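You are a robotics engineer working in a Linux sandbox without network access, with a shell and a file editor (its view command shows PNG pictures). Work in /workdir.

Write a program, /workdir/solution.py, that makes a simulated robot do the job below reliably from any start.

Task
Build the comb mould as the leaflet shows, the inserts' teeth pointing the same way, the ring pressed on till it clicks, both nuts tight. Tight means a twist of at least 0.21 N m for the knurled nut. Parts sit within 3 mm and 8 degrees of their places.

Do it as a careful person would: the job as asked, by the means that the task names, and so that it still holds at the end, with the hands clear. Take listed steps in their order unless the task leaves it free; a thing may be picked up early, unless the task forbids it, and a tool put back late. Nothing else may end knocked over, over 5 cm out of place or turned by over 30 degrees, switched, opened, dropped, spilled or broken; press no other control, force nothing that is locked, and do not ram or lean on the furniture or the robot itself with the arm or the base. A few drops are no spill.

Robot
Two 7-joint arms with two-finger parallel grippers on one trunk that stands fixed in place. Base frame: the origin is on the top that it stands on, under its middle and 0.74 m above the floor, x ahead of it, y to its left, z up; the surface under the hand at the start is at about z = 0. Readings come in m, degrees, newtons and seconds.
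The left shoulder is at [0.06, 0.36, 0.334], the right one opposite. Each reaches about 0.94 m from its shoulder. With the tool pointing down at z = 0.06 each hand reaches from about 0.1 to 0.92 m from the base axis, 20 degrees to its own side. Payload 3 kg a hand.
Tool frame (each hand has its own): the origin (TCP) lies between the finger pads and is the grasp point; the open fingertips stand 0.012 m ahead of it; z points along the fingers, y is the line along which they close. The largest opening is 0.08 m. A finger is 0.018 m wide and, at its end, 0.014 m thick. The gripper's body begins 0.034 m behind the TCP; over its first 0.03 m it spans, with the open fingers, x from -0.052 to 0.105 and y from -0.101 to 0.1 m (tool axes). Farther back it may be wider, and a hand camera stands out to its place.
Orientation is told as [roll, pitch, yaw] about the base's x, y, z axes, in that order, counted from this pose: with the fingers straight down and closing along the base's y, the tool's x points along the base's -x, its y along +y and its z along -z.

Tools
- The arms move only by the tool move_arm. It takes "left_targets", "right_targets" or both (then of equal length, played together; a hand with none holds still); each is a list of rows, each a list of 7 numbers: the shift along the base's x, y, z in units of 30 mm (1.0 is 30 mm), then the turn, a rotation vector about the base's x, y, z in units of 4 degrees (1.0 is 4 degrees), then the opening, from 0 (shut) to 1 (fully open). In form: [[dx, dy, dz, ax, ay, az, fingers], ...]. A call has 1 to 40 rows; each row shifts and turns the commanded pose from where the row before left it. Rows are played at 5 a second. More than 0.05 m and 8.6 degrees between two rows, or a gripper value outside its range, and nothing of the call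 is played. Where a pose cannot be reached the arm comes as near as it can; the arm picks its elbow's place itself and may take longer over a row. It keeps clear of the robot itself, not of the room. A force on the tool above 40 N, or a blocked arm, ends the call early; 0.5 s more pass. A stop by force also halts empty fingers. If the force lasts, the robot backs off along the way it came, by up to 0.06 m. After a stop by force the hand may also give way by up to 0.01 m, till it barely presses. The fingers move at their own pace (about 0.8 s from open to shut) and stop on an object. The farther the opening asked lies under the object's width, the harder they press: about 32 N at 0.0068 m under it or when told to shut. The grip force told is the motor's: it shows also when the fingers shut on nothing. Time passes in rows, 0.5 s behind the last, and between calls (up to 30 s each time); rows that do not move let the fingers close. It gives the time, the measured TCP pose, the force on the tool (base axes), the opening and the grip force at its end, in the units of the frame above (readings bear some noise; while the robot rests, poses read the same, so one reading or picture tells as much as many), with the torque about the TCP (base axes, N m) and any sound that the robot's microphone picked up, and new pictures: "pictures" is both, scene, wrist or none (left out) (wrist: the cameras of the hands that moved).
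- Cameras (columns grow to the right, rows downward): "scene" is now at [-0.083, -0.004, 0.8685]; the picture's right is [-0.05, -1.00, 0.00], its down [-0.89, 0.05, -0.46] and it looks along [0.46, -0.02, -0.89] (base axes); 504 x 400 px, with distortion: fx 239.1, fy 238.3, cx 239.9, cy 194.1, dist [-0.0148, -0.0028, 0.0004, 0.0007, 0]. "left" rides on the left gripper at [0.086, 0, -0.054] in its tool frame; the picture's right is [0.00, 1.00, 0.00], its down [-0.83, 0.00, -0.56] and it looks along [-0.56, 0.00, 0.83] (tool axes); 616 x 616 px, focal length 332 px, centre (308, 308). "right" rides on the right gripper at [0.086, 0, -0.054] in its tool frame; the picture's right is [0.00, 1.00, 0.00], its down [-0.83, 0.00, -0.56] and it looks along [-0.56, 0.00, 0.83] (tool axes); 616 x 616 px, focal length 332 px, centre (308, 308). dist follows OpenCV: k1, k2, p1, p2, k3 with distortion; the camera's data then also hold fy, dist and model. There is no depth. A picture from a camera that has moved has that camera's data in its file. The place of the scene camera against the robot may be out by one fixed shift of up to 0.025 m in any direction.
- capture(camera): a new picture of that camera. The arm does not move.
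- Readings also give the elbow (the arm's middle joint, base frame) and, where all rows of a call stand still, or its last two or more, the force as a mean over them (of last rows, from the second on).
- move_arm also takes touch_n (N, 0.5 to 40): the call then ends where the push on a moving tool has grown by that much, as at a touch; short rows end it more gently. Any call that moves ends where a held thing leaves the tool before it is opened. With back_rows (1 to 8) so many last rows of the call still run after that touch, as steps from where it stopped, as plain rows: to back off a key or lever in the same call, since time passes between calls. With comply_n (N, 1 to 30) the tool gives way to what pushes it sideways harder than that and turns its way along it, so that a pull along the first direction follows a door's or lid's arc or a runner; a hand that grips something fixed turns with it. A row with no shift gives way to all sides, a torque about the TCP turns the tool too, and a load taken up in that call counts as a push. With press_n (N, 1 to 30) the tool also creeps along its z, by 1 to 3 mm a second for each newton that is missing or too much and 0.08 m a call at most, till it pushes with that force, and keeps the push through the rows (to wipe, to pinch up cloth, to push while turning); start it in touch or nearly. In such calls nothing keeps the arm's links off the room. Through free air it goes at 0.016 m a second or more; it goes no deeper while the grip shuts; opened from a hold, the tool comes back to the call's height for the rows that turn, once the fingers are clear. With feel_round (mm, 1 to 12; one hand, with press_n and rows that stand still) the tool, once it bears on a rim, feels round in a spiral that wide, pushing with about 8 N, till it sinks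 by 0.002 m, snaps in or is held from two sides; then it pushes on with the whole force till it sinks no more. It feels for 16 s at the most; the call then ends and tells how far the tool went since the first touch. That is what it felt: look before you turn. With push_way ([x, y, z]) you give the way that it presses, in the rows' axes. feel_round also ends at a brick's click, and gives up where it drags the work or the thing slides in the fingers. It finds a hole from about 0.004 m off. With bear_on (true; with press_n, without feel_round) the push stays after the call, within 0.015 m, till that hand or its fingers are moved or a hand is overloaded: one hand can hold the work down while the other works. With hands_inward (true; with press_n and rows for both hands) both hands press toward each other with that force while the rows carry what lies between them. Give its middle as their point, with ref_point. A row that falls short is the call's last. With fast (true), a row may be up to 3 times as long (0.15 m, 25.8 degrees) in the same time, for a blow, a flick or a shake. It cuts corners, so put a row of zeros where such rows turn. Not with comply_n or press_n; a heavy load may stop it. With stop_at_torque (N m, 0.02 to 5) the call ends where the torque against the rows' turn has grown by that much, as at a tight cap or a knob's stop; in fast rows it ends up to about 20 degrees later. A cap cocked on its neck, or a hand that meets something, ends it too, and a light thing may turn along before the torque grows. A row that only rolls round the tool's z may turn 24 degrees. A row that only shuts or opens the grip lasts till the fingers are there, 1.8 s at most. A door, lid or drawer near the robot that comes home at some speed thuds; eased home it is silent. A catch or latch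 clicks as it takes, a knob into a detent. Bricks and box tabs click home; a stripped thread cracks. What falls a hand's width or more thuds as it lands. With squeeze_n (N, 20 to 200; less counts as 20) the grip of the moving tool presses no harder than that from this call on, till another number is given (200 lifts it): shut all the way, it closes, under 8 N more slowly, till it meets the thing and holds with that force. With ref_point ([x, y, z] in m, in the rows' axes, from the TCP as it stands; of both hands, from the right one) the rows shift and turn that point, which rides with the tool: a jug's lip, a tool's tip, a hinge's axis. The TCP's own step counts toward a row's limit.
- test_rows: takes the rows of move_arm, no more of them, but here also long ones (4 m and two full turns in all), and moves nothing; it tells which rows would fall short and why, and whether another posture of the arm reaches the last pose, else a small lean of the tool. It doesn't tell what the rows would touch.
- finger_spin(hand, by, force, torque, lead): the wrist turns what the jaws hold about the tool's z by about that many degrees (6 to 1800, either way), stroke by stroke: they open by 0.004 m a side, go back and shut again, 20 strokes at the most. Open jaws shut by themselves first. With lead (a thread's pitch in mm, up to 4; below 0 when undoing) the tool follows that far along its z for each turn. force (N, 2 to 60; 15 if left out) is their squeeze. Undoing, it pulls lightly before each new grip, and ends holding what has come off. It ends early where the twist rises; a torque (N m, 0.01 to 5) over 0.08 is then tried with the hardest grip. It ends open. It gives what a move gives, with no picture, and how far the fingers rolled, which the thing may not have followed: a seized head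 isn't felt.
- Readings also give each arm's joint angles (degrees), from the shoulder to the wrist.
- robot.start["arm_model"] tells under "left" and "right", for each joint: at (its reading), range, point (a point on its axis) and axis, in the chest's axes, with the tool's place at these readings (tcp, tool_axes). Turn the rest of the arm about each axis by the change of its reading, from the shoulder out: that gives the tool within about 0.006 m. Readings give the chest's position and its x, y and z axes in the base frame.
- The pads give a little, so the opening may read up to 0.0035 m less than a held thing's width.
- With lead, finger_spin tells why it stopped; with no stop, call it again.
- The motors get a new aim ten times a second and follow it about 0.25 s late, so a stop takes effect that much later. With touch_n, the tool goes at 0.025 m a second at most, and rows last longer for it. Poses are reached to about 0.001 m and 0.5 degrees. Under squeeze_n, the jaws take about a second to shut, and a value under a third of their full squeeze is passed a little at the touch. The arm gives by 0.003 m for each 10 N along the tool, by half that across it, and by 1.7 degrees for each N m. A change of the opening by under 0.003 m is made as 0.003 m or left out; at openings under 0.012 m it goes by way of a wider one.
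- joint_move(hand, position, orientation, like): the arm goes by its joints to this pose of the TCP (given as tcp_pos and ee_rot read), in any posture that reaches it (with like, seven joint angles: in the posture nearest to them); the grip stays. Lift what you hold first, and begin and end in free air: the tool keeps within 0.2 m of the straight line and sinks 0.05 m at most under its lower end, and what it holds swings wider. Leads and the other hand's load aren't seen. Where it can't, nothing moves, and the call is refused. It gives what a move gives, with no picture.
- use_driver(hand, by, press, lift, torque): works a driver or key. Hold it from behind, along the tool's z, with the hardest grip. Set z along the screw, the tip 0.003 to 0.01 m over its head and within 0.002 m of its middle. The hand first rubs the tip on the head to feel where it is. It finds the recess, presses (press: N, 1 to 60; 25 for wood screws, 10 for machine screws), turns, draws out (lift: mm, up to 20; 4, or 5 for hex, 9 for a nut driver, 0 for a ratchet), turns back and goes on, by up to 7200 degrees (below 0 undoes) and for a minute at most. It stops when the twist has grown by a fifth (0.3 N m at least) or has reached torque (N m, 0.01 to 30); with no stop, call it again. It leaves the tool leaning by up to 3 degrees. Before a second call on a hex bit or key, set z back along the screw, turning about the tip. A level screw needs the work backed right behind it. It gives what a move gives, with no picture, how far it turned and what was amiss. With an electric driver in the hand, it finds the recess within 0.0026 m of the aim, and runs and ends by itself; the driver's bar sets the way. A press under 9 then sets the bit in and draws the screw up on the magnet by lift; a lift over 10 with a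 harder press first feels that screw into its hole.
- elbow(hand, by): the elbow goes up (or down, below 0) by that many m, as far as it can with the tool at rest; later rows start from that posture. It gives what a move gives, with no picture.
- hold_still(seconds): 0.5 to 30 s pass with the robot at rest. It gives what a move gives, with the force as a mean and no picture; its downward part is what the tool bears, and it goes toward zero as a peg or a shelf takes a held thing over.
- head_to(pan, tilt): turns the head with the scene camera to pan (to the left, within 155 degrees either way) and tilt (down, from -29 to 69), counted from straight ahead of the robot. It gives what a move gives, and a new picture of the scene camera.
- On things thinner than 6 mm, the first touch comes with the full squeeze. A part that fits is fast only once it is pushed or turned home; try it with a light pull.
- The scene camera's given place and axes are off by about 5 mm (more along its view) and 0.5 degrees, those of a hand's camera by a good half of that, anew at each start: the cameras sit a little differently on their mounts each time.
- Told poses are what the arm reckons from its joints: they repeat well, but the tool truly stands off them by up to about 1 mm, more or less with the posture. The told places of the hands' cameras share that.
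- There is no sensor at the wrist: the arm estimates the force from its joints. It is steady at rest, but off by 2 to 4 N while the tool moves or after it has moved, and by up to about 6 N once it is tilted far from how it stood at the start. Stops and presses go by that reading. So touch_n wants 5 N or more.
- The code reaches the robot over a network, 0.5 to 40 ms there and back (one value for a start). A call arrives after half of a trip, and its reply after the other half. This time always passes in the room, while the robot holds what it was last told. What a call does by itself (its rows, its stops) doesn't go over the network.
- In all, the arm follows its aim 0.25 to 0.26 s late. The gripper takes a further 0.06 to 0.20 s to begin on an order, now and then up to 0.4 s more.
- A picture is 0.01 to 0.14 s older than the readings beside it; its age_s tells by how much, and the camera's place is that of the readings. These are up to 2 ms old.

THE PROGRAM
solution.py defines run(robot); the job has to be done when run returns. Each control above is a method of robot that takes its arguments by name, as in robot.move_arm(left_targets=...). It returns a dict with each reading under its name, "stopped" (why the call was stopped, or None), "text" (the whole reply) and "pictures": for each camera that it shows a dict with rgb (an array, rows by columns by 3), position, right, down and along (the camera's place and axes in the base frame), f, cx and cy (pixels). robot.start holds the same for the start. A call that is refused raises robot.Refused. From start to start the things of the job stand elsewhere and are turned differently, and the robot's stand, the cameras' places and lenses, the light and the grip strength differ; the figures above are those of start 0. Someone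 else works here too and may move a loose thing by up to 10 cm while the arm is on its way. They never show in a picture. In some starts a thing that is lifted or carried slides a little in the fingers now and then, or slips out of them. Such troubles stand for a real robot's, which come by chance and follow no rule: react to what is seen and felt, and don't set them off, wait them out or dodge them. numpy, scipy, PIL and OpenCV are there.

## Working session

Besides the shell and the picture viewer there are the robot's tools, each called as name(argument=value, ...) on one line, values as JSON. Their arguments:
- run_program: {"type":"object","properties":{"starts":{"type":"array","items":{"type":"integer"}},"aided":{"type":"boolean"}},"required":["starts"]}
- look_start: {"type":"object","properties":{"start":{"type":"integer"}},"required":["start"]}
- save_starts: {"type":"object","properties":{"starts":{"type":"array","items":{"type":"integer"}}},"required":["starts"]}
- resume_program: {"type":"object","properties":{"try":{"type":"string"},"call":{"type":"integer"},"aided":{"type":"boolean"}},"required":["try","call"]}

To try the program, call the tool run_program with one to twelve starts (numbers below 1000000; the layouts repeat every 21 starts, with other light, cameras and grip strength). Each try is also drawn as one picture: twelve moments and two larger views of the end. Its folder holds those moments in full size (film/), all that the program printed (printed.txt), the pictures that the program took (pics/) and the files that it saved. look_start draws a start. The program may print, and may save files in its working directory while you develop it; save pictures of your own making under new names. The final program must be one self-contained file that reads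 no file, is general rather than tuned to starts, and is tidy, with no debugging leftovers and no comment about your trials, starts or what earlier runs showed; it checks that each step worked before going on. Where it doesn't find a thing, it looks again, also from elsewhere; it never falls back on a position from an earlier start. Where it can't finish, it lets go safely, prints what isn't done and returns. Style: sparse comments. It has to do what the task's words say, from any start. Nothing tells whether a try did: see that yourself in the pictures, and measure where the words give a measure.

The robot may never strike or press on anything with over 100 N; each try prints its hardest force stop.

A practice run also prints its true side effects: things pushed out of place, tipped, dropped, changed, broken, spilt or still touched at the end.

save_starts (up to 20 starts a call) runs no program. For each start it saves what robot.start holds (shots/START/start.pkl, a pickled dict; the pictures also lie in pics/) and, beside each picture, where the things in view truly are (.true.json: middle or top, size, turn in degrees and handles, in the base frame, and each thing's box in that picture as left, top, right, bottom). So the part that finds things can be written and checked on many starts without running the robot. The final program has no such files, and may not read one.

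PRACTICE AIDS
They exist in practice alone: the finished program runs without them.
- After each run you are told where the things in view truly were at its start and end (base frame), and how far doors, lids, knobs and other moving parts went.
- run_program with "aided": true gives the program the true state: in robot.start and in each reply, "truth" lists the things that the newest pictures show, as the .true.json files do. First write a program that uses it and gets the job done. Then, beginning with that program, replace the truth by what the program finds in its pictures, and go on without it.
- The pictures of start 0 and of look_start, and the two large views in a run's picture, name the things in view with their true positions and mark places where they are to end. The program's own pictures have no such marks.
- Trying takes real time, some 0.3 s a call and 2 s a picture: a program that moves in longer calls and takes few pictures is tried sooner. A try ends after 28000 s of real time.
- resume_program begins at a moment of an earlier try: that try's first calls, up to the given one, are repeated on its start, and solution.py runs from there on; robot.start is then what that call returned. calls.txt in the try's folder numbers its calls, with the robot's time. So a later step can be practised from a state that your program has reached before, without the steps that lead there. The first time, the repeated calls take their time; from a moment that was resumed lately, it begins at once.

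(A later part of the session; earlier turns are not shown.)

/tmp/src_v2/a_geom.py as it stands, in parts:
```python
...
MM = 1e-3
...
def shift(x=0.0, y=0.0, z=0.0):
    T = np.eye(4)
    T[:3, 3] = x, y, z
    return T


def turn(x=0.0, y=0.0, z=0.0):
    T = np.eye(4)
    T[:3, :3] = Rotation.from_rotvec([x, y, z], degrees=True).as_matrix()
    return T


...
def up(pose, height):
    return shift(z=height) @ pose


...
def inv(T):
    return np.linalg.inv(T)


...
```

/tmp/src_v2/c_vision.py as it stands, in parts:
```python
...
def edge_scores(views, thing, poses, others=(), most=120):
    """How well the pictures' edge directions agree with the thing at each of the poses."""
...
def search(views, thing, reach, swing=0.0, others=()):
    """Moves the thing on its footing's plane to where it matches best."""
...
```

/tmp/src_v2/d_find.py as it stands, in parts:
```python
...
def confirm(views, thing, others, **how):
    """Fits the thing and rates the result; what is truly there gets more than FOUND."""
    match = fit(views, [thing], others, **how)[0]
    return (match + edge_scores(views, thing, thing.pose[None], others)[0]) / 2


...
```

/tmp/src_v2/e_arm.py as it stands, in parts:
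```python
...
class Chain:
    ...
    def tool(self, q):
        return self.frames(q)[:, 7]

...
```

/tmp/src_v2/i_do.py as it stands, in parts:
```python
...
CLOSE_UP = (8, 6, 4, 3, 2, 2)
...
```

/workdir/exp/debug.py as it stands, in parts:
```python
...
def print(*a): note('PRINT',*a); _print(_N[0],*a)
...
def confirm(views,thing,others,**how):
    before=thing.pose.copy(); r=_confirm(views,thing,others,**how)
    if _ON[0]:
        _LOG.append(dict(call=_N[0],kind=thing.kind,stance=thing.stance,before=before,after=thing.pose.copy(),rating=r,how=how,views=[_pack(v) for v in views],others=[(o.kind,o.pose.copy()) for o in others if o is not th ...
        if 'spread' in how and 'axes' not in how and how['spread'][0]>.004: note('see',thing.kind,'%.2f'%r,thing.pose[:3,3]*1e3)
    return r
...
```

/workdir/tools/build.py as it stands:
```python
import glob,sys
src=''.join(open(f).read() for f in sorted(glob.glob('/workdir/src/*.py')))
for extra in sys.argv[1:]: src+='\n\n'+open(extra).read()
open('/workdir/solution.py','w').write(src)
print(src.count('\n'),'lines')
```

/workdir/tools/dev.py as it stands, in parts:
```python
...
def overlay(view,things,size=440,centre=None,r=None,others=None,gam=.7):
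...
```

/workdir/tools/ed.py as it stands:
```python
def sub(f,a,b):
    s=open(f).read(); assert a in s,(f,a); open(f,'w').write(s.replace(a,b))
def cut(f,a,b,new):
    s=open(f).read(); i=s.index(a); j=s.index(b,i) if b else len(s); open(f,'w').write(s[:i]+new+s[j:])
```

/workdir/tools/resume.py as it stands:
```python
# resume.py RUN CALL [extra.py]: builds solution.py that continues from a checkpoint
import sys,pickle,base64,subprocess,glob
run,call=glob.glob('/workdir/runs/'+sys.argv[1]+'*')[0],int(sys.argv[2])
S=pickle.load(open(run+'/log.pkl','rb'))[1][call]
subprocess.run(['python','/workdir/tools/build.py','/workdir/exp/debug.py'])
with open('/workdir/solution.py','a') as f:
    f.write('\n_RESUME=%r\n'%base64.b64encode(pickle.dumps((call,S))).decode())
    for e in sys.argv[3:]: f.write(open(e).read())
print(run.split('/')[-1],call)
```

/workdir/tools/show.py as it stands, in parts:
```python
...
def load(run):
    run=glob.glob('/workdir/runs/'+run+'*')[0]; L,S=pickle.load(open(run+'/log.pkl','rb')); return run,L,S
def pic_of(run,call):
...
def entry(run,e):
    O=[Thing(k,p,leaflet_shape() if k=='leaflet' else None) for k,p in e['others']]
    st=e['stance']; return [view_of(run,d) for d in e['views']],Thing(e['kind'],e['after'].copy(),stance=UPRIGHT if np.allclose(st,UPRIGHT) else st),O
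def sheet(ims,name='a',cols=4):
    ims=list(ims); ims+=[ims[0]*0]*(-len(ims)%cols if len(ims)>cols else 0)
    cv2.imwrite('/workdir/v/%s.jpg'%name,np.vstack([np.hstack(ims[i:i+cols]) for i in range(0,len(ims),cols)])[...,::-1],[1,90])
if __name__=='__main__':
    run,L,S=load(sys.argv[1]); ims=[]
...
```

View /workdir/runs/021_start1/film.png

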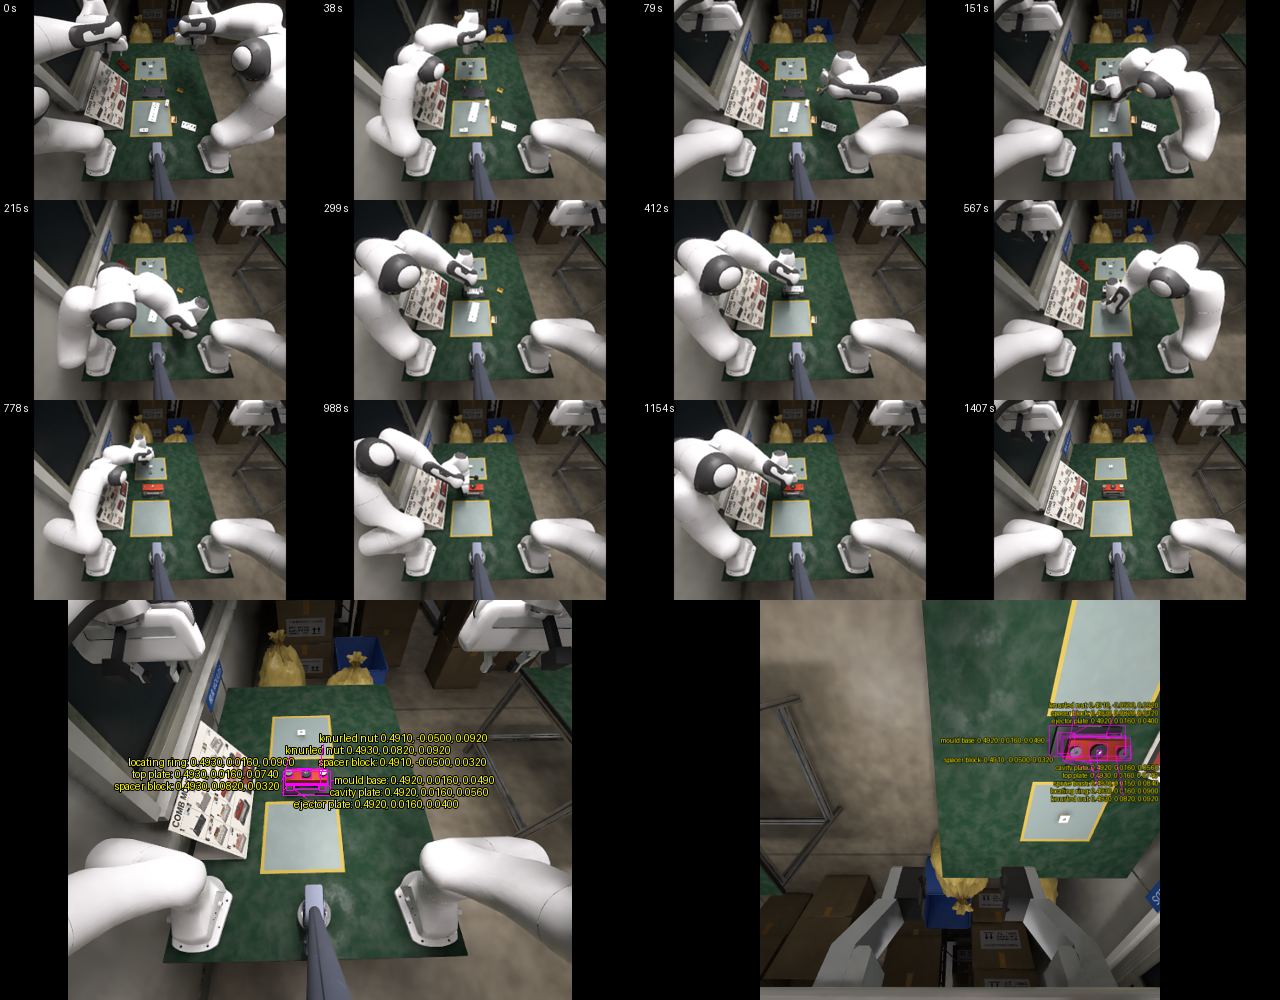

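```bash
cd /workdir; awk '$1>=405 && $1<=462' runs/021_start1/notes.txt | cut -c1-140; echo; awk '$1>=676 && $1<=740' runs/021_start1/notes.txt | cut -c1-140; ls runs/021_start1; grep -h spun runs/021_start{0,5,10}/notes.txt | cut -c1-120
```

```text
407 510s see bush 0.83 [476.9 193.4  -0. ]
410 515s held 14.7 16
418 522s base 0.77 (-0.4 0.6 0.2|0.0 0.0 -0.1)
418 522s grip 0.42  (0.1 -0.1 0.0|-0.0 -0.1 -0.0)
422 525s base 0.78 (-0.0 0.0 0.2|0.0 0.0 -0.0)
422 525s grip 0.43  (0.1 -0.1 -0.1|0.0 -0.8 0.0)
424 530s down [-0.4  1.   2.5] [-0.1 -0.7  0.8]
425 535s felt [0.6 1.  2.4] ): it sank and bears again, or i
426 537s down [0.5 1.1 2.4] [-0.2 -0.4  0.4]
427 543s felt [0.6 0.7 2.3] ): it sank and bears again, or i
428 544s down [0.4 0.9 2.3] [ 0.3 -0.3  0.9]
429 550s felt [0.4 0.6 2.4] ): it sank and bears again, or i
430 551s down [0.4 0.6 2.4] [-0.3 -1.1  0.9]
431 558s felt [-0.4  0.7  2.3] ): it sank and bears again, or i
431 558s PRINT Trying again: the bush doesn't go down to its seat.
436 567s put down 2.42 [372.9  14.3   0. ]
438 569s checkpoint bush
438 569s == bush ('direct', 'right', 2.6, np.float64(0.0), 0)
445 575s see bush 0.82 [372.8  14.5  -0.2]
448 579s held 14.7 16
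456 587s base 0.81 (0.1 -0.2 0.2|0.0 0.0 0.0)
456 587s grip 0.69  (-0.4 -0.0 -0.2|0.0 0.0 0.0)
460 590s base 0.80 (0.0 0.0 0.1|0.0 0.0 -0.0)
460 590s grip 0.67  (-0.3 -0.0 -0.3|0.0 -0.2 0.0)
462 596s down [-0.4  0.6 -0.5] [-1.  -1.3  2.3]

679 904s see nut 0.63 [711.5  36.3   0.3]
682 908s held 29 30
689 916s base 0.81 (0.1 0.3 -0.3|0.0 0.0 0.1)
689 916s grip 0.59  (-0.3 0.0 -0.0|-0.0 0.1 0.0)
693 919s base 0.79 (-0.1 -0.1 -0.5|0.0 0.0 -0.0)
693 919s grip 0.52  (-0.4 0.0 0.0|-0.0 0.5 0.0)
695 922s down [ 0.1 -0.6  8.3] [ 1.3  0.  -2.1]
696 988s stopped finger_spin the arm was blocked (forearm on something outside); the commanded pose is now the measured one
696 988s spun [0.8 0.2 4.1] [-0.1  2.6 -1.2] 1.02e+03 the arm was blocked (forearm on something outside); the commanded pose is now the meas
698 1006s stopped finger_spin the arm was blocked (forearm on something outside); the commanded pose is now the measured one
698 1006s spun [ 0.4  0.6 -0. ] [-0.9 -0.6 -0.9] 135 the arm was blocked (forearm on something outside); the commanded pose is now the measu
700 1023s stopped finger_spin the arm was blocked (forearm on something outside); the commanded pose is now the measured one
700 1023s spun [-0.1  1.2 -0.8] [ 0.9  4.2 -1.6] 141 the arm was blocked (forearm on something outside); the commanded pose is now the measu
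702 1040s stopped finger_spin the arm was blocked (forearm on something outside); the commanded pose is now the measured one
702 1040s spun [-0.2  1.1 -0.1] [ 1.6  4.  -1.1] 141 the arm was blocked (forearm on something outside); the commanded pose is now the measu
704 1058s stopped finger_spin the arm was blocked (forearm on something outside); the commanded pose is now the measured one
704 1058s spun [-0.3  1.2 -0.5] [ 2.9  4.3 -1.5] 141 the arm was blocked (forearm on something outside); the commanded pose is now the measu
706 1076s stopped finger_spin the arm was blocked (forearm on something outside); the commanded pose is now the measured one
706 1076s spun [-0.7  1.2 -1. ] [ 2.2  3.7 -0.7] 141 the arm was blocked (forearm on something outside); the commanded pose is now the measu
708 1094s stopped finger_spin the arm was blocked (forearm on something outside); the commanded pose is now the measured one
708 1094s spun [-1.   1.6 -0.2] [ 1.2  3.5 -0.2] 141 the arm was blocked (forearm on something outside); the commanded pose is now the measu
711 1097s stopped move_arm stopped in row 2 (left hand): the arm was blocked; the commanded pose is now the measured one
711 1097s PRINT Trying again: the left arm was stopped.
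712 1098s stopped move_arm stopped in row 3 (left hand): the arm was blocked; the commanded pose is now the measured one
712 1098s PRINT Trying again: the left arm was stopped.
713 1099s stopped move_arm stopped in row 1 (left hand): the arm was blocked; the commanded pose is now the measured one
713 1099s PRINT Trying again: the left arm was stopped.
714 1100s checkpoint nut
727 1117s see nut 0.16 [434.6  80.4  -0.1]
727 1117s see nut 0.17 [472.7 207.8   0.1]
727 1117s see nut 0.13 [372.5 181.9  -0. ]
727 1117s see nut 0.15 [407.5 143.7   0.1]
727 1117s see nut 0.17 [386.5 208.1  -0. ]
727 1117s see nut 0.25 [395.6 167.3  14.6]
727 1117s see nut 0.14 [407.  164.   14.8]
727 1117s see nut 0.32 [439.1 116.3  15. ]
727 1117s see nut 0.08 [483.8 172.7  14.8]
727 1117s see nut 0.27 [565.9 225.6  14.9]
727 1117s see nut 0.26 [418.4 135.   14.9]
727 1117s see nut 0.26 [379.5 216.2  14.8]
727 1117s see nut 0.19 [484.  117.   14.8]
727 1117s see nut 0.20 [454.3 215.   14.9]
727 1117s see nut 0.28 [501.7 227.1  15. ]
727 1117s see nut 0.27 [631.2  84.8  14.8]
727 1117s see nut 0.18 [380.2 212.   16. ]
727 1117s see nut 0.13 [401.4 147.6  15.9]
727 1117s see nut 0.18 [471.1 212.8  16. ]
727 1117s see nut 0.13 [371.4 186.4  16. ]
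727 1117s see nut 0.15 [436.5  79.2  16. ]
727 1117s see nut 0.17 [504.  212.5  16. ]
727 1117s see nut 0.12 [409.2 187.1  16. ]
727 1117s see nut 0.19 [409.3 212.3  15.9]
727 1117s see nut 0.08 [529.6 122.5  15.9]
727 1117s see nut 0.13 [525.4   2.   15.5]
727 1117s see nut 0.21 [462.3  13.8  15.5]
727 1117s see nut 0.15 [524.9  36.2  14.6]
727 1117s see nut 0.49 [463.9  83.8  29.7]
727 1117s see nut 0.48 [464.   89.   28.2]
727 1117s see nut 0.16 [533.3 104.2  30.3]
727 1117s see nut 0.32 [541.3  81.3  29.8]
727 1117s see nut 0.39 [540.1 -22.4  31. ]
727 1117s see nut 0.38 [540.7  35.1  31.1]
727 1117s see nut 0.29 [509.4  97.3  30.2]
727 1117s see nut 0.50 [464.3  78.9  29.6]
727 1117s see nut 0.36 [520.1  26.1  30.2]
727 1117s see nut 0.39 [519.6 -21.2  30.2]
727 1117s see nut 0.42 [462.9 -23.6  30.4]
727 1117s see nut 0.50 [464.2  79.   29.6]
727 1117s see nut 0.17 [458.4 104.4  30.9]
727 1117s see nut 0.15 [457.2  14.4  31.5]
727 1117s see nut 0.15 [528.1  53.   29.6]
727 1117s see nut 0.13 [529.3  97.   31. ]
727 1117s see nut 0.15 [527.3  11.   31.7]
727 1117s see nut 0.17 [507.6  48.9  71.6]
727 1117s see nut 0.18 [479.8  49.8  70.8]
727 1117s see nut 0.15 [505.  -31.6  69.9]
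727 1117s see nut 0.13 [479.1 -17.6  71.3]
727 1117s see nut 0.12 [506.5 -33.4  88. ]
727 1117s see nut 0.17 [477.4  45.1  87.7]
727 1117s see nut 0.10 [506.5 -12.4  87.3]
727 1117s see nut 0.13 [476.6 -32.6  87.5]
727 1117s see nut 0.14 [508.4  46.7  87. ]
727 1117s see nut 0.12 [476.4 -22.7  87.3]
727 1117s see nut 0.18 [507.6  74.6  87.3]
727 1117s see nut 0.76 [492.9  81.4  84. ]
727 1117s see nut 0.30 [485.7  88.2  97.5]
727 1117s see nut 0.27 [494.8  71.9  97.8]
727 1117s see nut 0.23 [511.9  78.   97.6]
727 1117s see nut 0.21 [504.8  72.5  97.2]
727 1117s see nut 0.21 [463.7  91.9  97.6]
727 1117s see nut 0.24 [484.   81.7  98.3]
727 1117s see nut 0.22 [461.7  63.3  97.2]
727 1117s see nut 0.23 [539.7  32.7  98.5]
727 1117s see nut 0.23 [538.7  12.5  97.3]
727 1117s see nut 0.20 [538.4  -5.3  97.1]
727 1117s see nut 0.23 [498.7  49.9  97.8]
727 1117s see nut 0.19 [458.8 -37.7  97.9]
727 1117s see nut 0.29 [490.5  86.2  99.3]
727 1117s see nut 0.13 [477.7 -16.8  99.4]
727 1117s see nut 0.10 [501.1 -19.1  99.2]
727 1117s see nut 0.14 [476.1  46.3  99.4]
727 1117s see nut 0.76 [492.9  81.4  84.1]
727 1117s see nut 0.44 [492.4  82.3 103.9]
727 1117s see nut 0.33 [494.3  76.6  88.7]
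727 1117s see nut 0.25 [497.3  77.6 104.6]
727 1117s see nut 0.49 [492.9  81.6 104.9]
727 1117s see nut 0.29 [495.8  72.5  92.9]
727 1117s see nut 0.23 [494.4  61.1 108.1]
727 1117s see nut 0.33 [493.3  80.3 107.8]
727 1117s see nut 0.23 [493.6  71.1  96.1]
727 1117s see nut 0.22 [493.   60.  111.1]
727 1117s see nut 0.24 [495.3  74.9 112.6]
727 1117s recognise nut [('+', 0.81, 0, [492, 81, 84]), ('', 0.81, 0, [492, 81, 84]), ('', 0.5, 89, [456, 79, 14])]
727 1117s == nut ('direct', 'left', 2.3, np.float64(0.0), 0)
734 1153s see nut 0.63 [492.8  81.6  84.2]
737 1157s held 28.8 30
738 1171s stopped finger_spin the twist at the wrist rose to the torque asked for
738 1171s spun [ 0.1  0.2 -1.7] [-0.5 -0.2 -0.1] 31 the twist at the wrist rose to the torque asked for
calls.txt
film
film.png
log.pkl
notes.txt
pics
printed.txt
solution.py
600 855s spun [0.7 1.4 1.9] [ 1.8  0.9 -0.3] 1.1e+03 None
602 919s spun [ 0.7  1.  -2.1] [-0.2 -2.   0.5] 900 None
604 947s spun [ 0.4  1.  -0.7] [ 0.9 -0.8  0. ] 159 the twist at the wrist rose to the torque asked for
658 1072s spun [ 0.8 -0.4  2.2] [-0.6 -1.2  1. ] 1e+03 None
660 1135s spun [ 0.9 -1.1 -1.8] [ 1.1 -1.8  1.4] 900 None
662 1198s spun [-0.2 -0.6 -0.4] [-0.3  0.1  1. ] 554 None
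664 1257s spun [-0.2 -0.4  2.4] [-0.9 -0.4  1. ] 622 the twist at the wrist rose to the torque asked for
602 902s spun [-0.6 -0.9  1.5] [ 0.  -1.   0.2] 1.02e+03 None
604 967s spun [-0.9 -0.6 -3.3] [2.4 0.4 0.3] 940 None
606 1002s spun [-0.4  0.  -1. ] [-0.6  0.4  0.5] 209 the twist at the wrist rose to the torque asked for
640 1102s spun [-0.6 -0.2  2.6] [ 1.6 -0.6  0.5] 1.08e+03 None
642 1167s spun [-0.8  0.2 -3.3] [-0.3  2.   0.2] 900 None
644 1206s spun [-0.   0.3 -0.9] [-0.6 -0.5 -1.7] 277 the twist at the wrist rose to the torque asked for
643 919s spun [ 0.3 -0.6  1.5] [-1.5 -0.7  1.1] 990 None
645 984s spun [ 0.3 -0.  -4.6] [-1.6  1.2  0.8] 900 None
647 1050s spun [-0.   0.4  2.3] [-1.4 -0.6  0.1] 533 the twist at the wrist rose to the torque asked for
680 1148s spun [-0.3  0.5  0.6] [-0.8  0.7  0.9] 1.07e+03 None
682 1212s spun [-1.2 -0.1 -2.7] [-2.   0.1  0.4] 900 None
684 1257s spun [-0.9  0.1 -1.6] [-0.7 -1.4  0.6] 209 the twist at the wrist rose to the torque asked for
```

```bash
cd /workdir; awk '$1>=218 && $1<=320' runs/021_start5/notes.txt | cut -c1-140
```

```text
218 326s held 15.1 16
226 335s base 0.82 (-0.2 0.9 -0.7|0.0 0.0 0.0)
226 335s host 0.95 (-0.2 0.2 15.8|0.1 0.1 -0.1)
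226 335s grip 0.67  (-0.3 -0.0 0.1|-0.1 0.3 -0.0)
230 338s base 0.81 (0.1 -0.2 -0.1|0.0 0.0 -0.0)
230 338s host 0.92 (-0.1 0.3 15.9|0.1 0.1 -0.0)
230 338s grip 0.66  (-0.3 -0.1 0.1|-0.1 0.3 -0.0)
232 341s down [-0.1  0.2 25.9] [ 0.2 -1.1  1.2]
233 359s felt [-0.6 -2.8 11.3] 
243 369s base 0.83 (-0.0 0.3 -0.2|0.0 0.0 0.0)
243 369s host 0.91 (0.2 -0.2 15.9|0.1 0.1 1.0)
243 369s seen 0.72
243 369s SEAT True (0.1 -0.3 -0.6|-0.3 0.5 -149.9)
243 369s checkpoint spring
243 369s == spring ('direct', 'right', 4.9, np.float64(0.018000000000000002), 0)
247 374s see spring 0.76 [ 399.6 -232.    -0.4]
250 379s held 14.8 16
257 385s base 0.81 (-0.0 -0.2 0.0|0.0 0.0 -0.1)
257 385s host 0.90 (0.1 -0.3 15.9|0.1 0.1 1.1)
257 385s grip 0.48  (-0.1 0.0 -0.0|0.0 -0.1 0.0)
261 389s base 0.80 (0.1 0.1 0.4|0.0 0.0 -0.0)
261 389s host 0.90 (-0.0 -0.4 15.6|0.2 0.1 1.1)
261 389s grip 0.51  (-0.3 0.1 -0.1|0.1 0.1 0.0)
263 392s down [ 0.1 -0.2 17.9] [ 0.3 -0.7 -0.5]
273 400s base 0.82 (-0.1 0.1 -0.1|0.0 0.0 0.1)
273 400s host 0.82 (0.1 -0.2 15.7|0.2 0.1 1.2)
273 400s seen 0.78
273 400s SEAT True (-0.4 -0.0 -1.4|-1.4 0.6 -165.2)
273 400s checkpoint cavity
273 400s == cavity ('direct', 'right', 1.1, np.float64(0.0), 0)
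280 412s see cavity 0.93 [236.6  83.3  -0.4]
283 417s held 55.9 56
294 431s base 0.82 (-0.3 0.5 0.0|0.0 0.0 0.0)
294 431s grip 0.82  (0.3 0.0 -0.1|-0.0 -0.1 0.0)
298 435s base 0.82 (0.0 -0.0 0.0|0.0 0.0 -0.0)
298 435s grip 0.84  (0.3 0.0 -0.1|-0.1 -0.1 0.0)
300 438s down [ 0.3  0.5 49.3] [ 0.6 -0.6 -3.2]
301 442s felt [ 0.8 -1.  28.3] ): it sank and bears again, or i
302 443s down [ 0.8 -1.1 28.3] [ 0.3  0.  -2. ]
303 449s felt [ 0.9 -1.4 28. ] ): it sank and bears again, or i
304 451s down [ 0.9 -1.3 28. ] [ 1.5  0.  -1.5]
305 460s felt [ 0.9 -2.3 20.7] ): it sank and bears again, or i
306 462s down [ 0.8 -2.1 19.2] [-0.4 -0.1 -4.6]
307 466s felt [ 1.  -2.8 -0.1] ): it sank and bears again, or i
317 474s base 0.61 (0.7 -1.3 -0.2|0.0 0.0 -0.6)
317 474s seen 0.85
317 474s SEAT True (0.5 -0.6 0.3|0.2 0.1 -0.0)
317 474s checkpoint brass
317 474s == brass ('fetch', 'right', 0.6, None, 0)
```

```bash
cd /workdir; python - <<'E'
import sys; sys.path.insert(0,'tools')
from ed import *
sub('exp/debug.py',"how['spread'][0]>.004:","how['spread'][0]>.004 and 'reaches' in how:")
E
cd tools; python show.py 021_start5 298:base:a 298:cavity 317:base:a; awk '$1>=60 && $1<=218' ../runs/021_start5/notes.txt | grep -E "base|down|felt|SEAT|==|found" | cut -c1-110; grep found ../runs/021_start5/notes.txt
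```

```text
62 86s recognise base [('+', 0.77, 0, [442, 52, 0]), ('', 0.27, 0, [51, 46, 1]), ('', 0.26, 0, [254, 96, 0])]
62 86s found 17 [(array([ 1.3, -2.1,  3.8]), array([0.5, 0.3, 0. ])), (array([ 1.4, -2.8, -2. ]), array([0.7, 
62 86s == spacer ('direct', 'right', 3.3, np.float64(0.0), 27)
81 136s base 0.86 (-0.7 0.1 -0.8|-0.0 -0.1 -0.0)
85 140s base 0.86 (0.2 -0.1 -0.3|-0.0 -0.0 -0.0)
87 144s down [-0.2  0.2 63.8] [ 0.6 -0.6 -1. ]
88 151s felt [-0.5 -0.9 -0.4] ): it sank and bears again, or i
98 160s base 0.82 (-0.2 -0.2 0.5|-0.0 0.0 0.1)
98 160s SEAT True (-0.3 0.3 -0.4|-0.3 0.0 0.2)
98 160s == spacer ('fetch', 'left', 2.9, None, 52)
116 191s put down -0.342 [402.2 -64.    0. ]
118 193s == spacer ('direct', 'left', 2.9, np.float64(0.0), 28)
135 209s base 0.83 (0.6 0.2 0.2|0.0 -0.0 -0.1)
139 212s base 0.81 (-0.0 -0.0 0.1|0.0 0.0 0.0)
141 223s down [0.4 0.1 0.5] [ 1.1 -0.6 -2.4]
151 231s base 0.72 (0.1 0.0 -0.0|0.0 0.0 -0.0)
151 231s SEAT True (-0.2 0.6 -0.4|0.1 0.1 -0.0)
151 231s == ejector ('direct', 'left', 2.1, np.float64(0.0), 0)
172 257s base 0.78 (-0.4 -0.5 -0.1|0.0 0.0 0.1)
176 262s base 0.77 (0.0 -0.0 0.1|0.0 0.0 -0.0)
178 266s down [ 0.2 -0.1  0.2] [-1.4  2.   4.3]
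188 276s base 0.76 (0.3 -0.1 -0.1|0.0 0.0 -0.0)
188 276s SEAT True (-0.2 0.3 0.2|0.1 0.1 0.0)
188 276s == spring ('direct', 'left', 4.8, np.float64(0.018000000000000002), 0)
208 307s SEAT False (252.6 -139.2 -25.9|-0.0 -0.0 9.5)
208 307s == spring ('direct', 'right', 4.7, np.float64(0.018000000000000002), 0)
62 86s found 17 [(array([ 1.3, -2.1,  3.8]), array([0.5, 0.3, 0. ])), (array([ 1.4, -2.8, -2. ]), array([0.7, 0.3, 0.7]))]
```

View /workdir/v/a.jpg

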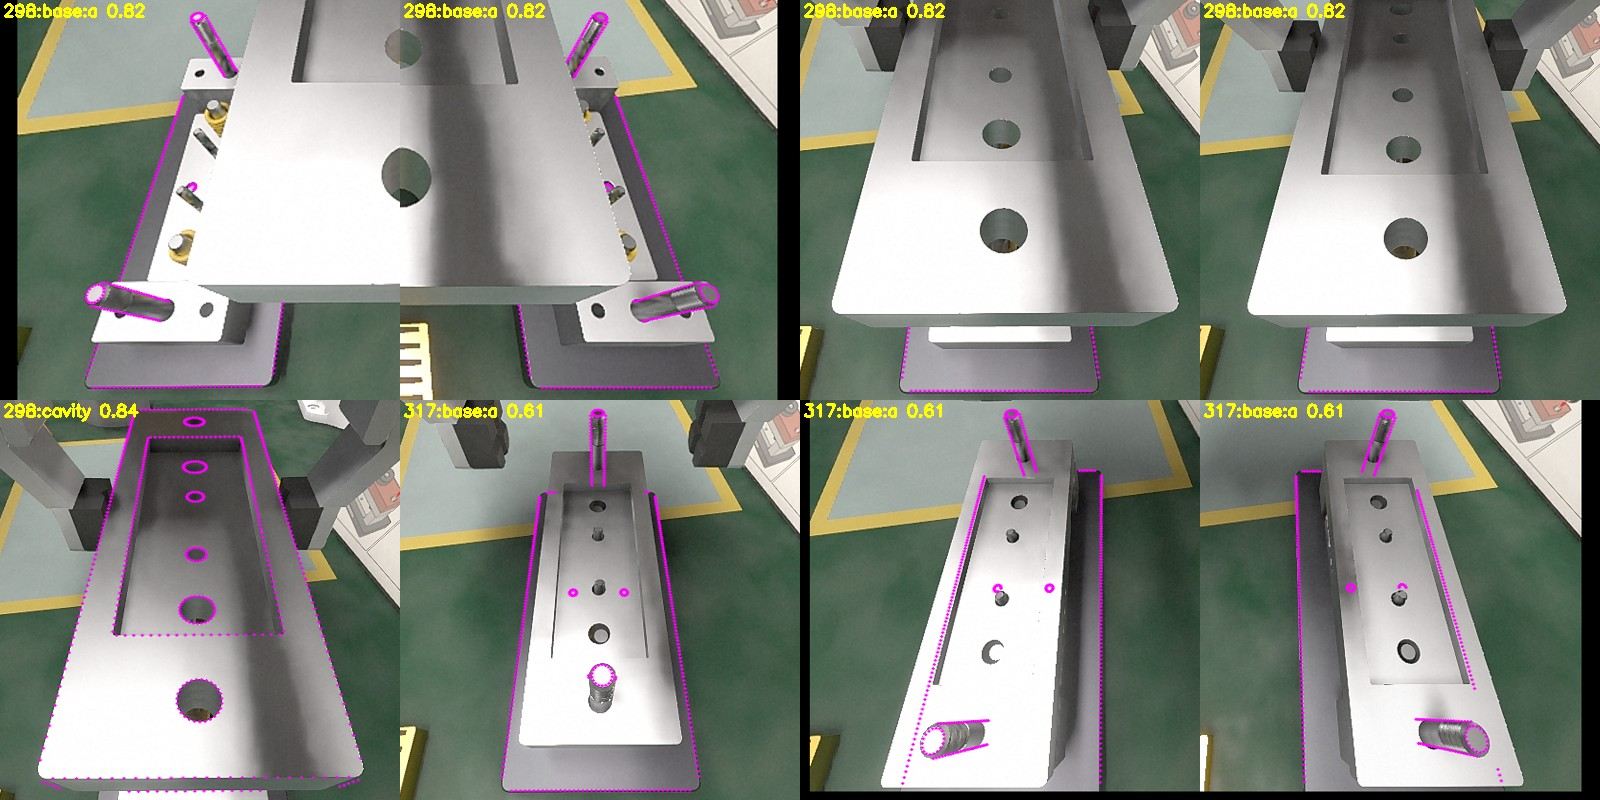

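```bash
cd /workdir; awk '$1>=228 && $1<=275' runs/021_start10/notes.txt | cut -c1-120;  awk '$1>=135 && $1<=185' runs/021_start1/notes.txt | grep -E "grip|down|==" | cut -c1-120; cd tools; python - <<'E'
from show import *
ims=[]
for r,c,k in (('021_start10',246,'spring'),('021_start1',422,'bush'),('021_start1',460,'bush'),('021_start1',162,'ejector')):
    run,L,S=load(r); e=[e for e in L if e['call']==c and e['kind']==k][-1]; V,t,O=entry(run,e)
    ims.append(overlay(V[-1],[t],400,others=O,r=None if k=='ejector' else 70))
sheet(ims)
E
```

```text
232 329s see spring 0.64 [415.2 352.4   0.2]
235 333s held 15.2 16
242 342s base 0.74 (0.2 0.1 -0.1|0.0 0.0 0.0)
242 342s host 0.85 (0.1 0.3 16.0|-0.1 -0.1 -179.9)
242 342s grip 0.51  (-0.1 0.1 -0.1|0.1 -0.3 0.0)
246 345s base 0.69 (0.3 -0.0 0.1|0.0 0.0 -0.1)
246 345s host 0.86 (-0.2 0.3 15.9|-0.1 -0.1 -179.8)
246 345s grip 0.47 [-1.   9.5  0. ] (-1.3 0.1 9.7|0.1 0.4 0.0)
253 354s base 0.82 (-0.6 -0.0 -0.4|0.0 0.0 0.0)
253 354s host 0.90 (0.0 0.2 16.1|-0.2 0.0 -179.8)
253 354s grip 0.44  (-0.3 0.1 -0.0|0.1 0.4 0.0)
257 357s base 0.80 (0.0 0.0 0.2|0.0 0.0 -0.1)
257 357s host 0.90 (0.1 0.2 16.2|-0.2 0.1 -179.8)
257 357s grip 0.39  (0.2 -0.1 0.1|-0.1 -0.3 -0.0)
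259 362s down [0.  0.5 7.5] [-0.6  0.   2.1]
269 370s base 0.78 (0.1 -0.1 -0.1|0.0 0.0 0.1)
269 370s host 0.86 (-0.1 0.2 16.1|-0.1 0.2 -179.8)
269 370s seen 0.68
269 370s SEAT True (0.1 0.0 -1.5|-0.3 -0.9 29.8)
269 370s checkpoint cavity
269 370s == cavity ('direct', 'left', 1.9, np.float64(0.0), 0)
148 224s grip 0.89  (-0.3 0.0 -0.1|0.0 0.2 0.2)
152 228s grip 0.88 [0.  2.  2.5] (-0.5 -0.0 2.0|-0.0 3.2 0.1)
162 239s grip 0.82 [-1.5  4.   2.5] (-1.2 0.0 3.4|0.0 3.5 -0.1)
172 248s grip 0.89  (0.4 0.0 -0.3|-0.0 0.3 0.0)
176 253s grip 0.92  (0.3 0.1 -0.3|0.0 0.4 0.1)
178 257s down [0.2 0.1 0.3] [-0.5  0.4 -1.1]Traceback (most recent call last):
  File "<stdin>", line 4, in <module>
IndexError: list index out of range
```

View /workdir/v/a.jpg

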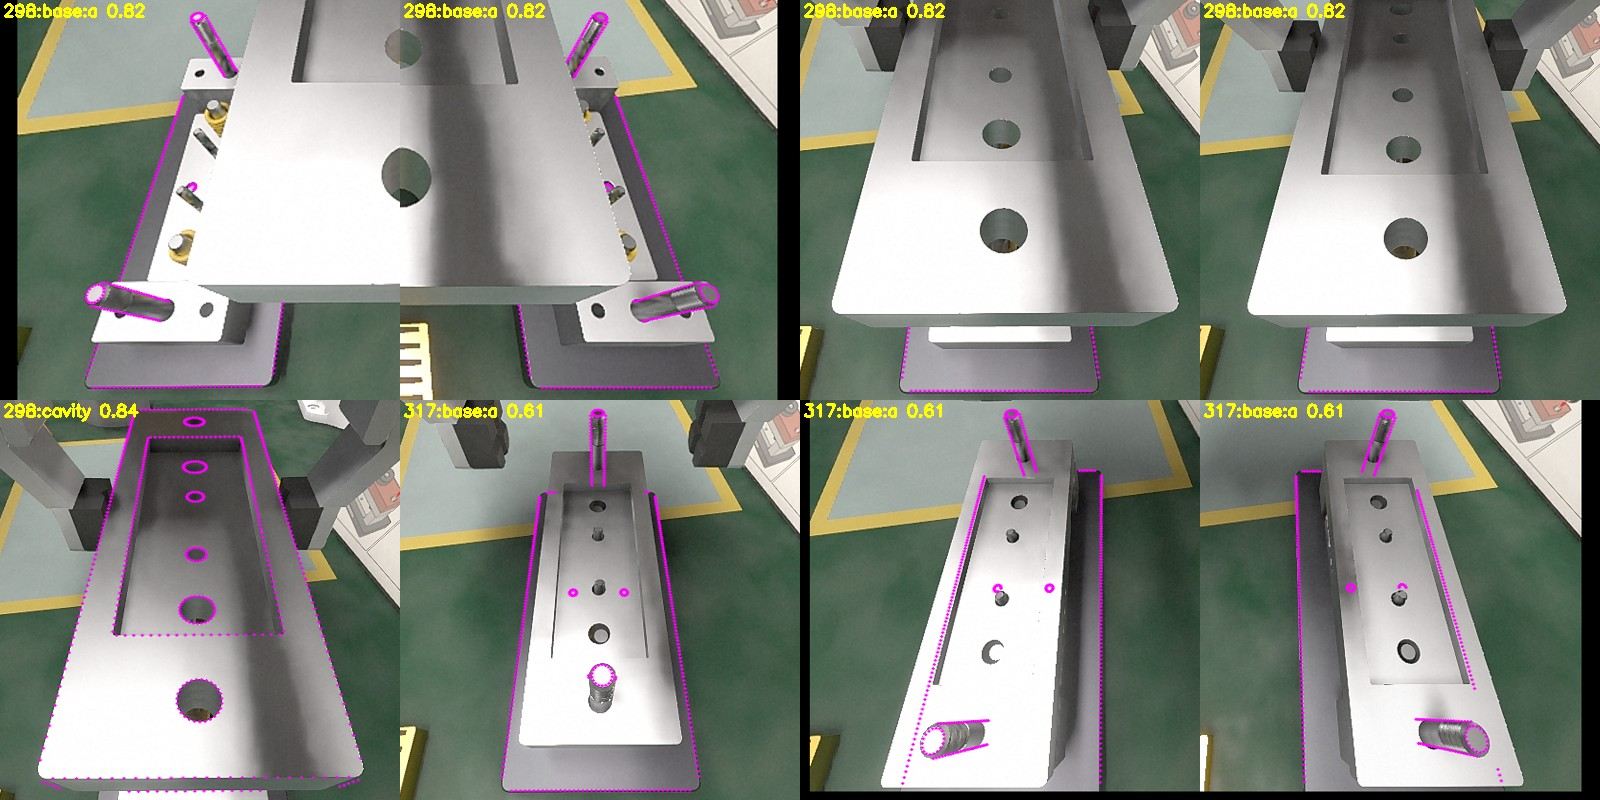

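```bash
cd /workdir/tools; python - <<'E'
from show import *
ims=[]
for r,c in (('021_start10',242),('021_start10',246),('021_start10',257),('021_start5',230),('021_start1',418),('021_start1',422),('021_start1',460),('021_start1',693)):
    run,L,S=load(r); e=[e for e in L if e['call']==c and 'axes' in e['how']][-1]; V,t,O=entry(run,e)
    im=overlay(V[-1],[t],330,others=O,r=65); cv2.putText(im,'%d %s %.2f'%(c,t.kind,e['rating']),(3,16),0,.55,(255,255,0),2); ims.append(im)
sheet(ims)
E
```

```text
Traceback (most recent call last):
  File "<stdin>", line 4, in <module>
IndexError: list index out of range
```

View /workdir/v/a.jpg

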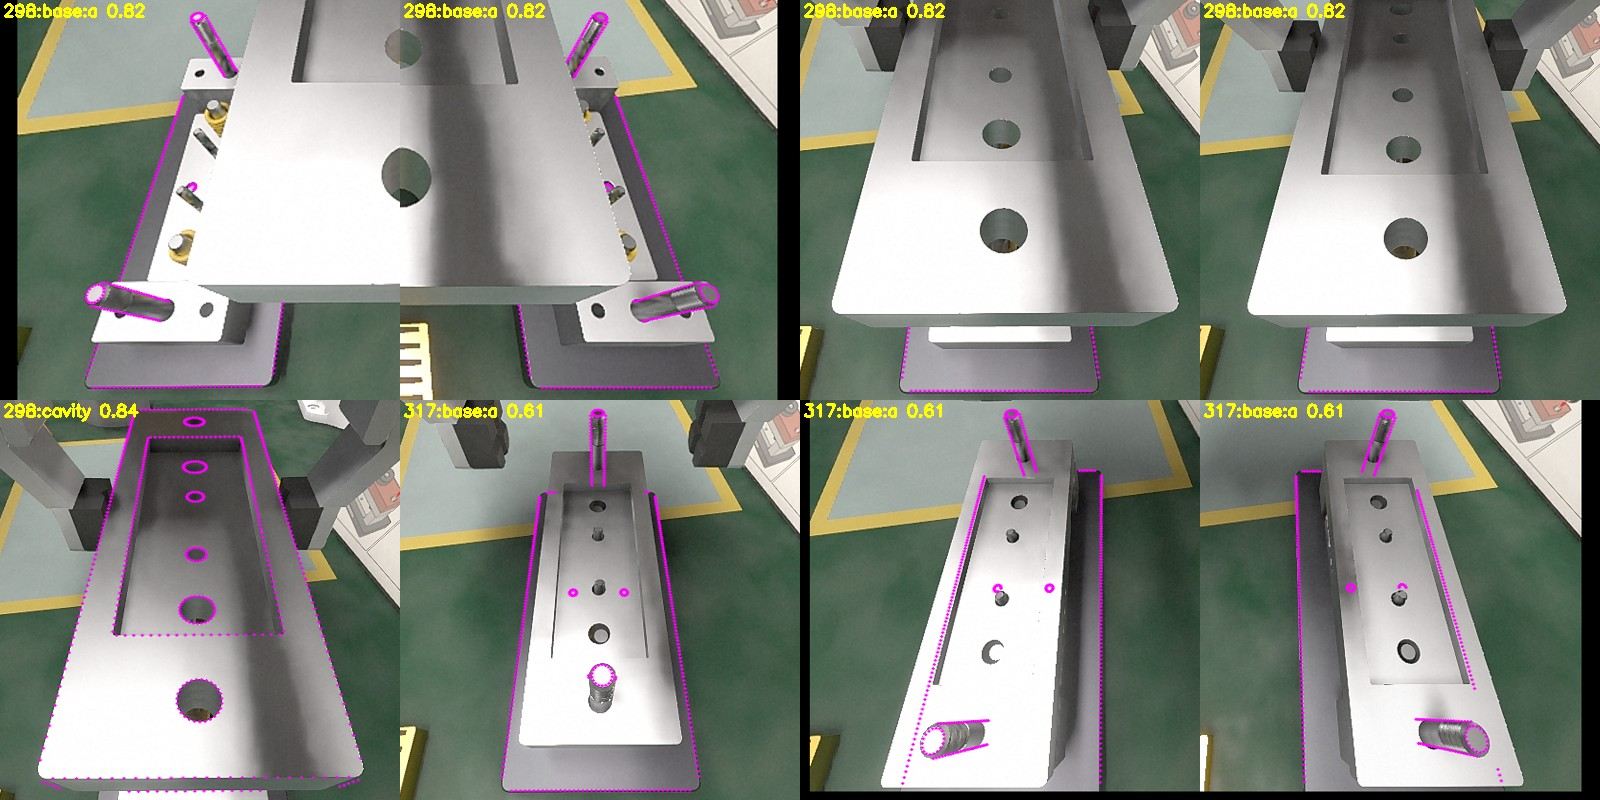

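```bash
cd /workdir/tools; sed -i "s#glob.glob('/workdir/runs/'+run+'\*')\[0\]#sorted(glob.glob('/workdir/runs/'+run+'*'))[0]#" show.py; sed -i "s#glob.glob('/workdir/runs/'+sys.argv\[1\]+'\*')\[0\]#sorted(glob.glob('/workdir/runs/'+sys.argv[1]+'*'))[0]#" resume.py; rm ../v/a.jpg; cat > t_grip.py <<'E'
from show import *
ims=[]
for a in sys.argv[1:]:
    r,c=a.split(':'); c=int(c)
    run,L,S=load(r); e=[e for e in L if e['call']==c and 'axes' in e['how']][-1]; V,t,O=entry(run,e)
    im=overlay(V[-1],[t],300,others=O,r=65 if t.shape.size[0]<.035 else None); cv2.putText(im,'%d %s %.2f'%(c,t.kind,e['rating']),(3,16),0,.55,(255,255,0),2); ims.append(im)
sheet(ims)
E
python t_grip.py 021_start10:{242,246,257} 021_start5:230 021_start1:{418,422,460,693}
```

```text
(no output)
```

View /workdir/v/a.jpg

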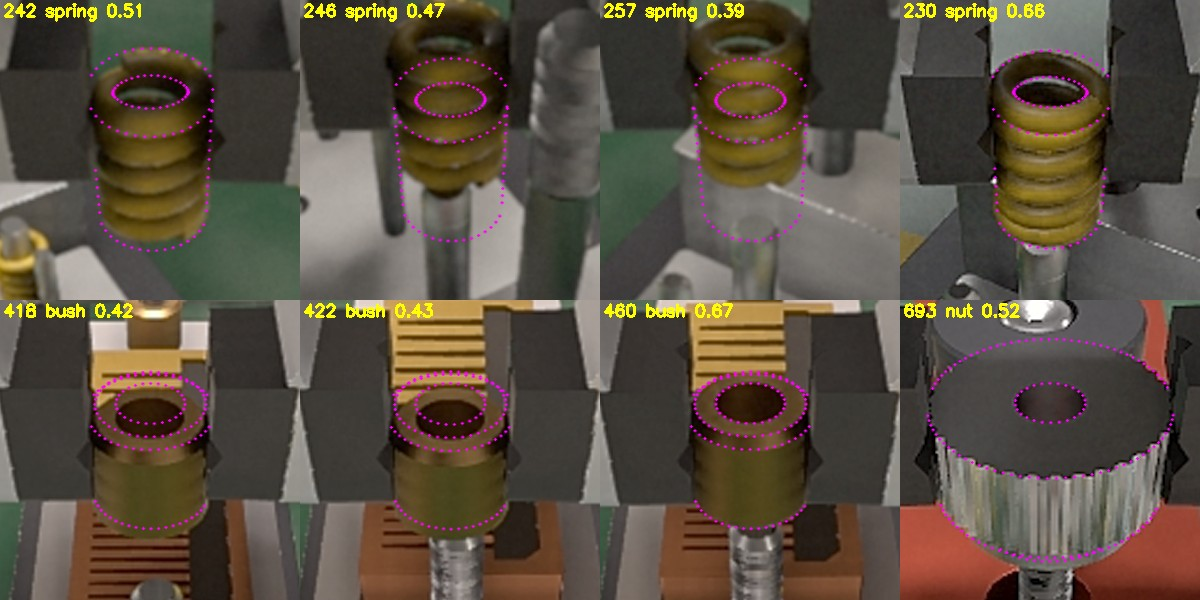

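```bash
cd /workdir/tools; cat > t_slide.py <<'E'
from show import *
import re
def cases(runs):
    for r in runs:
        run,L,S=load(r); notes=[l for l in open(run+'/notes.txt') if ' grip ' in l]; E=[e for e in L if 'axes' in e['how']]; base=None
        for l,e in zip(notes,E):
            V,t,O=entry(run,e); v=V[-1]
            m=re.search(r'\(([-\d. ]+)\|([-\d. ]+)\)',l); D=shift(*np.array(m[1].split(),float)*MM)@turn(*np.array(m[2].split(),float))
            t.pose=v.tool@inv(D)@inv(v.tool)@t.pose
            yield r,e,l,v,t,O
if __name__=='__main__':
  for r,e,l,v,t,O in cases(sys.argv[1:]):
    if not t.shape.round: continue
    p0=t.pose; dz=np.arange(-3,12.1,.5); P=np.array([up(p0,-d*MM) for d in dz])
    s=edge_scores([v],t,P,O,most=300); k=s.argmax(); near=abs(dz)<1.1; far=abs(dz)>1.9
    def rt(k):
        t.pose=P[k]; return confirm([v],t,O,spread=np.r_[.7*MM,.3*MM,.4*MM,np.radians([.3,1,.3])],axes=v.tool,reaches=CLOSE_UP[2:])
    a=np.flatnonzero(near)[s[near].argmax()]; b=np.flatnonzero(far)[s[far].argmax()]
    ra,rb=rt(a),rt(b)
    if ra-rb<.12: print(r[9:],e['call'],t.kind,'near %.1f %.2f %.2f far %.1f %.2f %.2f'%(dz[a],s[a],ra,dz[b],s[b],rb))
E
python t_slide.py 021_start{0,1,5,10}
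```

```text
0 175 spring near 0.5 0.51 0.58 far 2.0 0.33 0.46
0 179 spring near 0.5 0.48 0.56 far 2.0 0.31 0.47
0 209 spring near 0.0 0.41 0.50 far 5.5 0.36 0.44
0 213 spring near 0.5 0.42 0.54 far 5.5 0.35 0.45
1 206 spring near 0.0 0.48 0.58 far 9.5 0.37 0.48
1 240 spring near -1.0 0.46 0.59 far 8.0 0.40 0.50
1 244 spring near -1.0 0.44 0.61 far 12.0 0.40 0.50
1 418 bush near 0.0 0.33 0.42 far 2.0 0.59 0.70
1 422 bush near 0.0 0.30 0.43 far 2.0 0.56 0.70
5 257 spring near 0.0 0.38 0.49 far 2.0 0.41 0.49
5 261 spring near 1.0 0.39 0.49 far 2.0 0.41 0.49
10 209 spring near -0.5 0.42 0.51 far 4.0 0.39 0.43
10 213 spring near -0.5 0.39 0.50 far 4.0 0.38 0.42
10 242 spring near 0.0 0.37 0.51 far 8.5 0.48 0.49
10 246 spring near 0.0 0.30 0.47 far 9.0 0.43 0.47
10 253 spring near 0.0 0.36 0.44 far 5.0 0.31 0.42
10 257 spring near 0.0 0.30 0.40 far 5.0 0.27 0.40
10 546 sprue near 1.0 0.53 0.60 far 2.0 0.25 0.54
10 550 sprue near 1.0 0.49 0.56 far 2.0 0.27 0.53
```

```bash
cd /workdir/tools; cat > /tmp/t.py <<'E'
from t_slide import *
ims=[]
for r,e,l,v,t,O in cases(sys.argv[1:]):
    if t.kind!='spring': continue
    rgb=cv2.GaussianBlur(v.rgb.astype(np.float32),(0,0),1)
    y=(rgb[...,:2].min(2)-rgb[...,2])/(rgb.mean(2)+10)
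    v.rgb=np.dstack([np.clip(y/.4,0,1)*200+30]*3).astype('u1'); v.cached_field=None
    p0=t.pose; dz=np.arange(-3,12.1,.5); P=np.array([up(p0,-d*MM) for d in dz])
    s=edge_scores([v],t,P,O,most=300); k=s.argmax(); near=abs(dz)<1.1; far=abs(dz)>2.9
    def rt(k):
        t.pose=P[k]; return confirm([v],t,O,spread=np.r_[.7*MM,.3*MM,.4*MM,np.radians([.3,1,.3])],axes=v.tool,reaches=CLOSE_UP[2:])
    a=np.flatnonzero(near)[s[near].argmax()]; b=np.flatnonzero(far)[s[far].argmax()]
    rb,ra=rt(b),rt(a)
    print(r[9:],e['call'],'near %.1f %.2f %.2f far %.1f %.2f %.2f'%(dz[a],s[a],ra,dz[b],s[b],rb),(inv(v.tool)@t.pose-inv(v.tool)@p0)[:3,3]*1e3)
    ims.append(overlay(v,[t],200,others=O,r=65))
sheet(ims[::2]+ims[-3:-2],cols=5)
E
PYTHONPATH=. python /tmp/t.py 021_start{0,1,5,10}
```

```text
Traceback (most recent call last):
  File "/tmp/t.py", line 1, in <module>
    from t_slide import *
  File "/workdir/tools/t_slide.py", line 1, in <module>
    from show import *
  File "/workdir/tools/show.py", line 1, in <module>
    from dev import *
  File "/workdir/tools/dev.py", line 5, in <module>
    import _sol
  File "/tmp/_sol.py", line 7, in <module>
    import cv2
ModuleNotFoundError: No module named 'cv2'
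```

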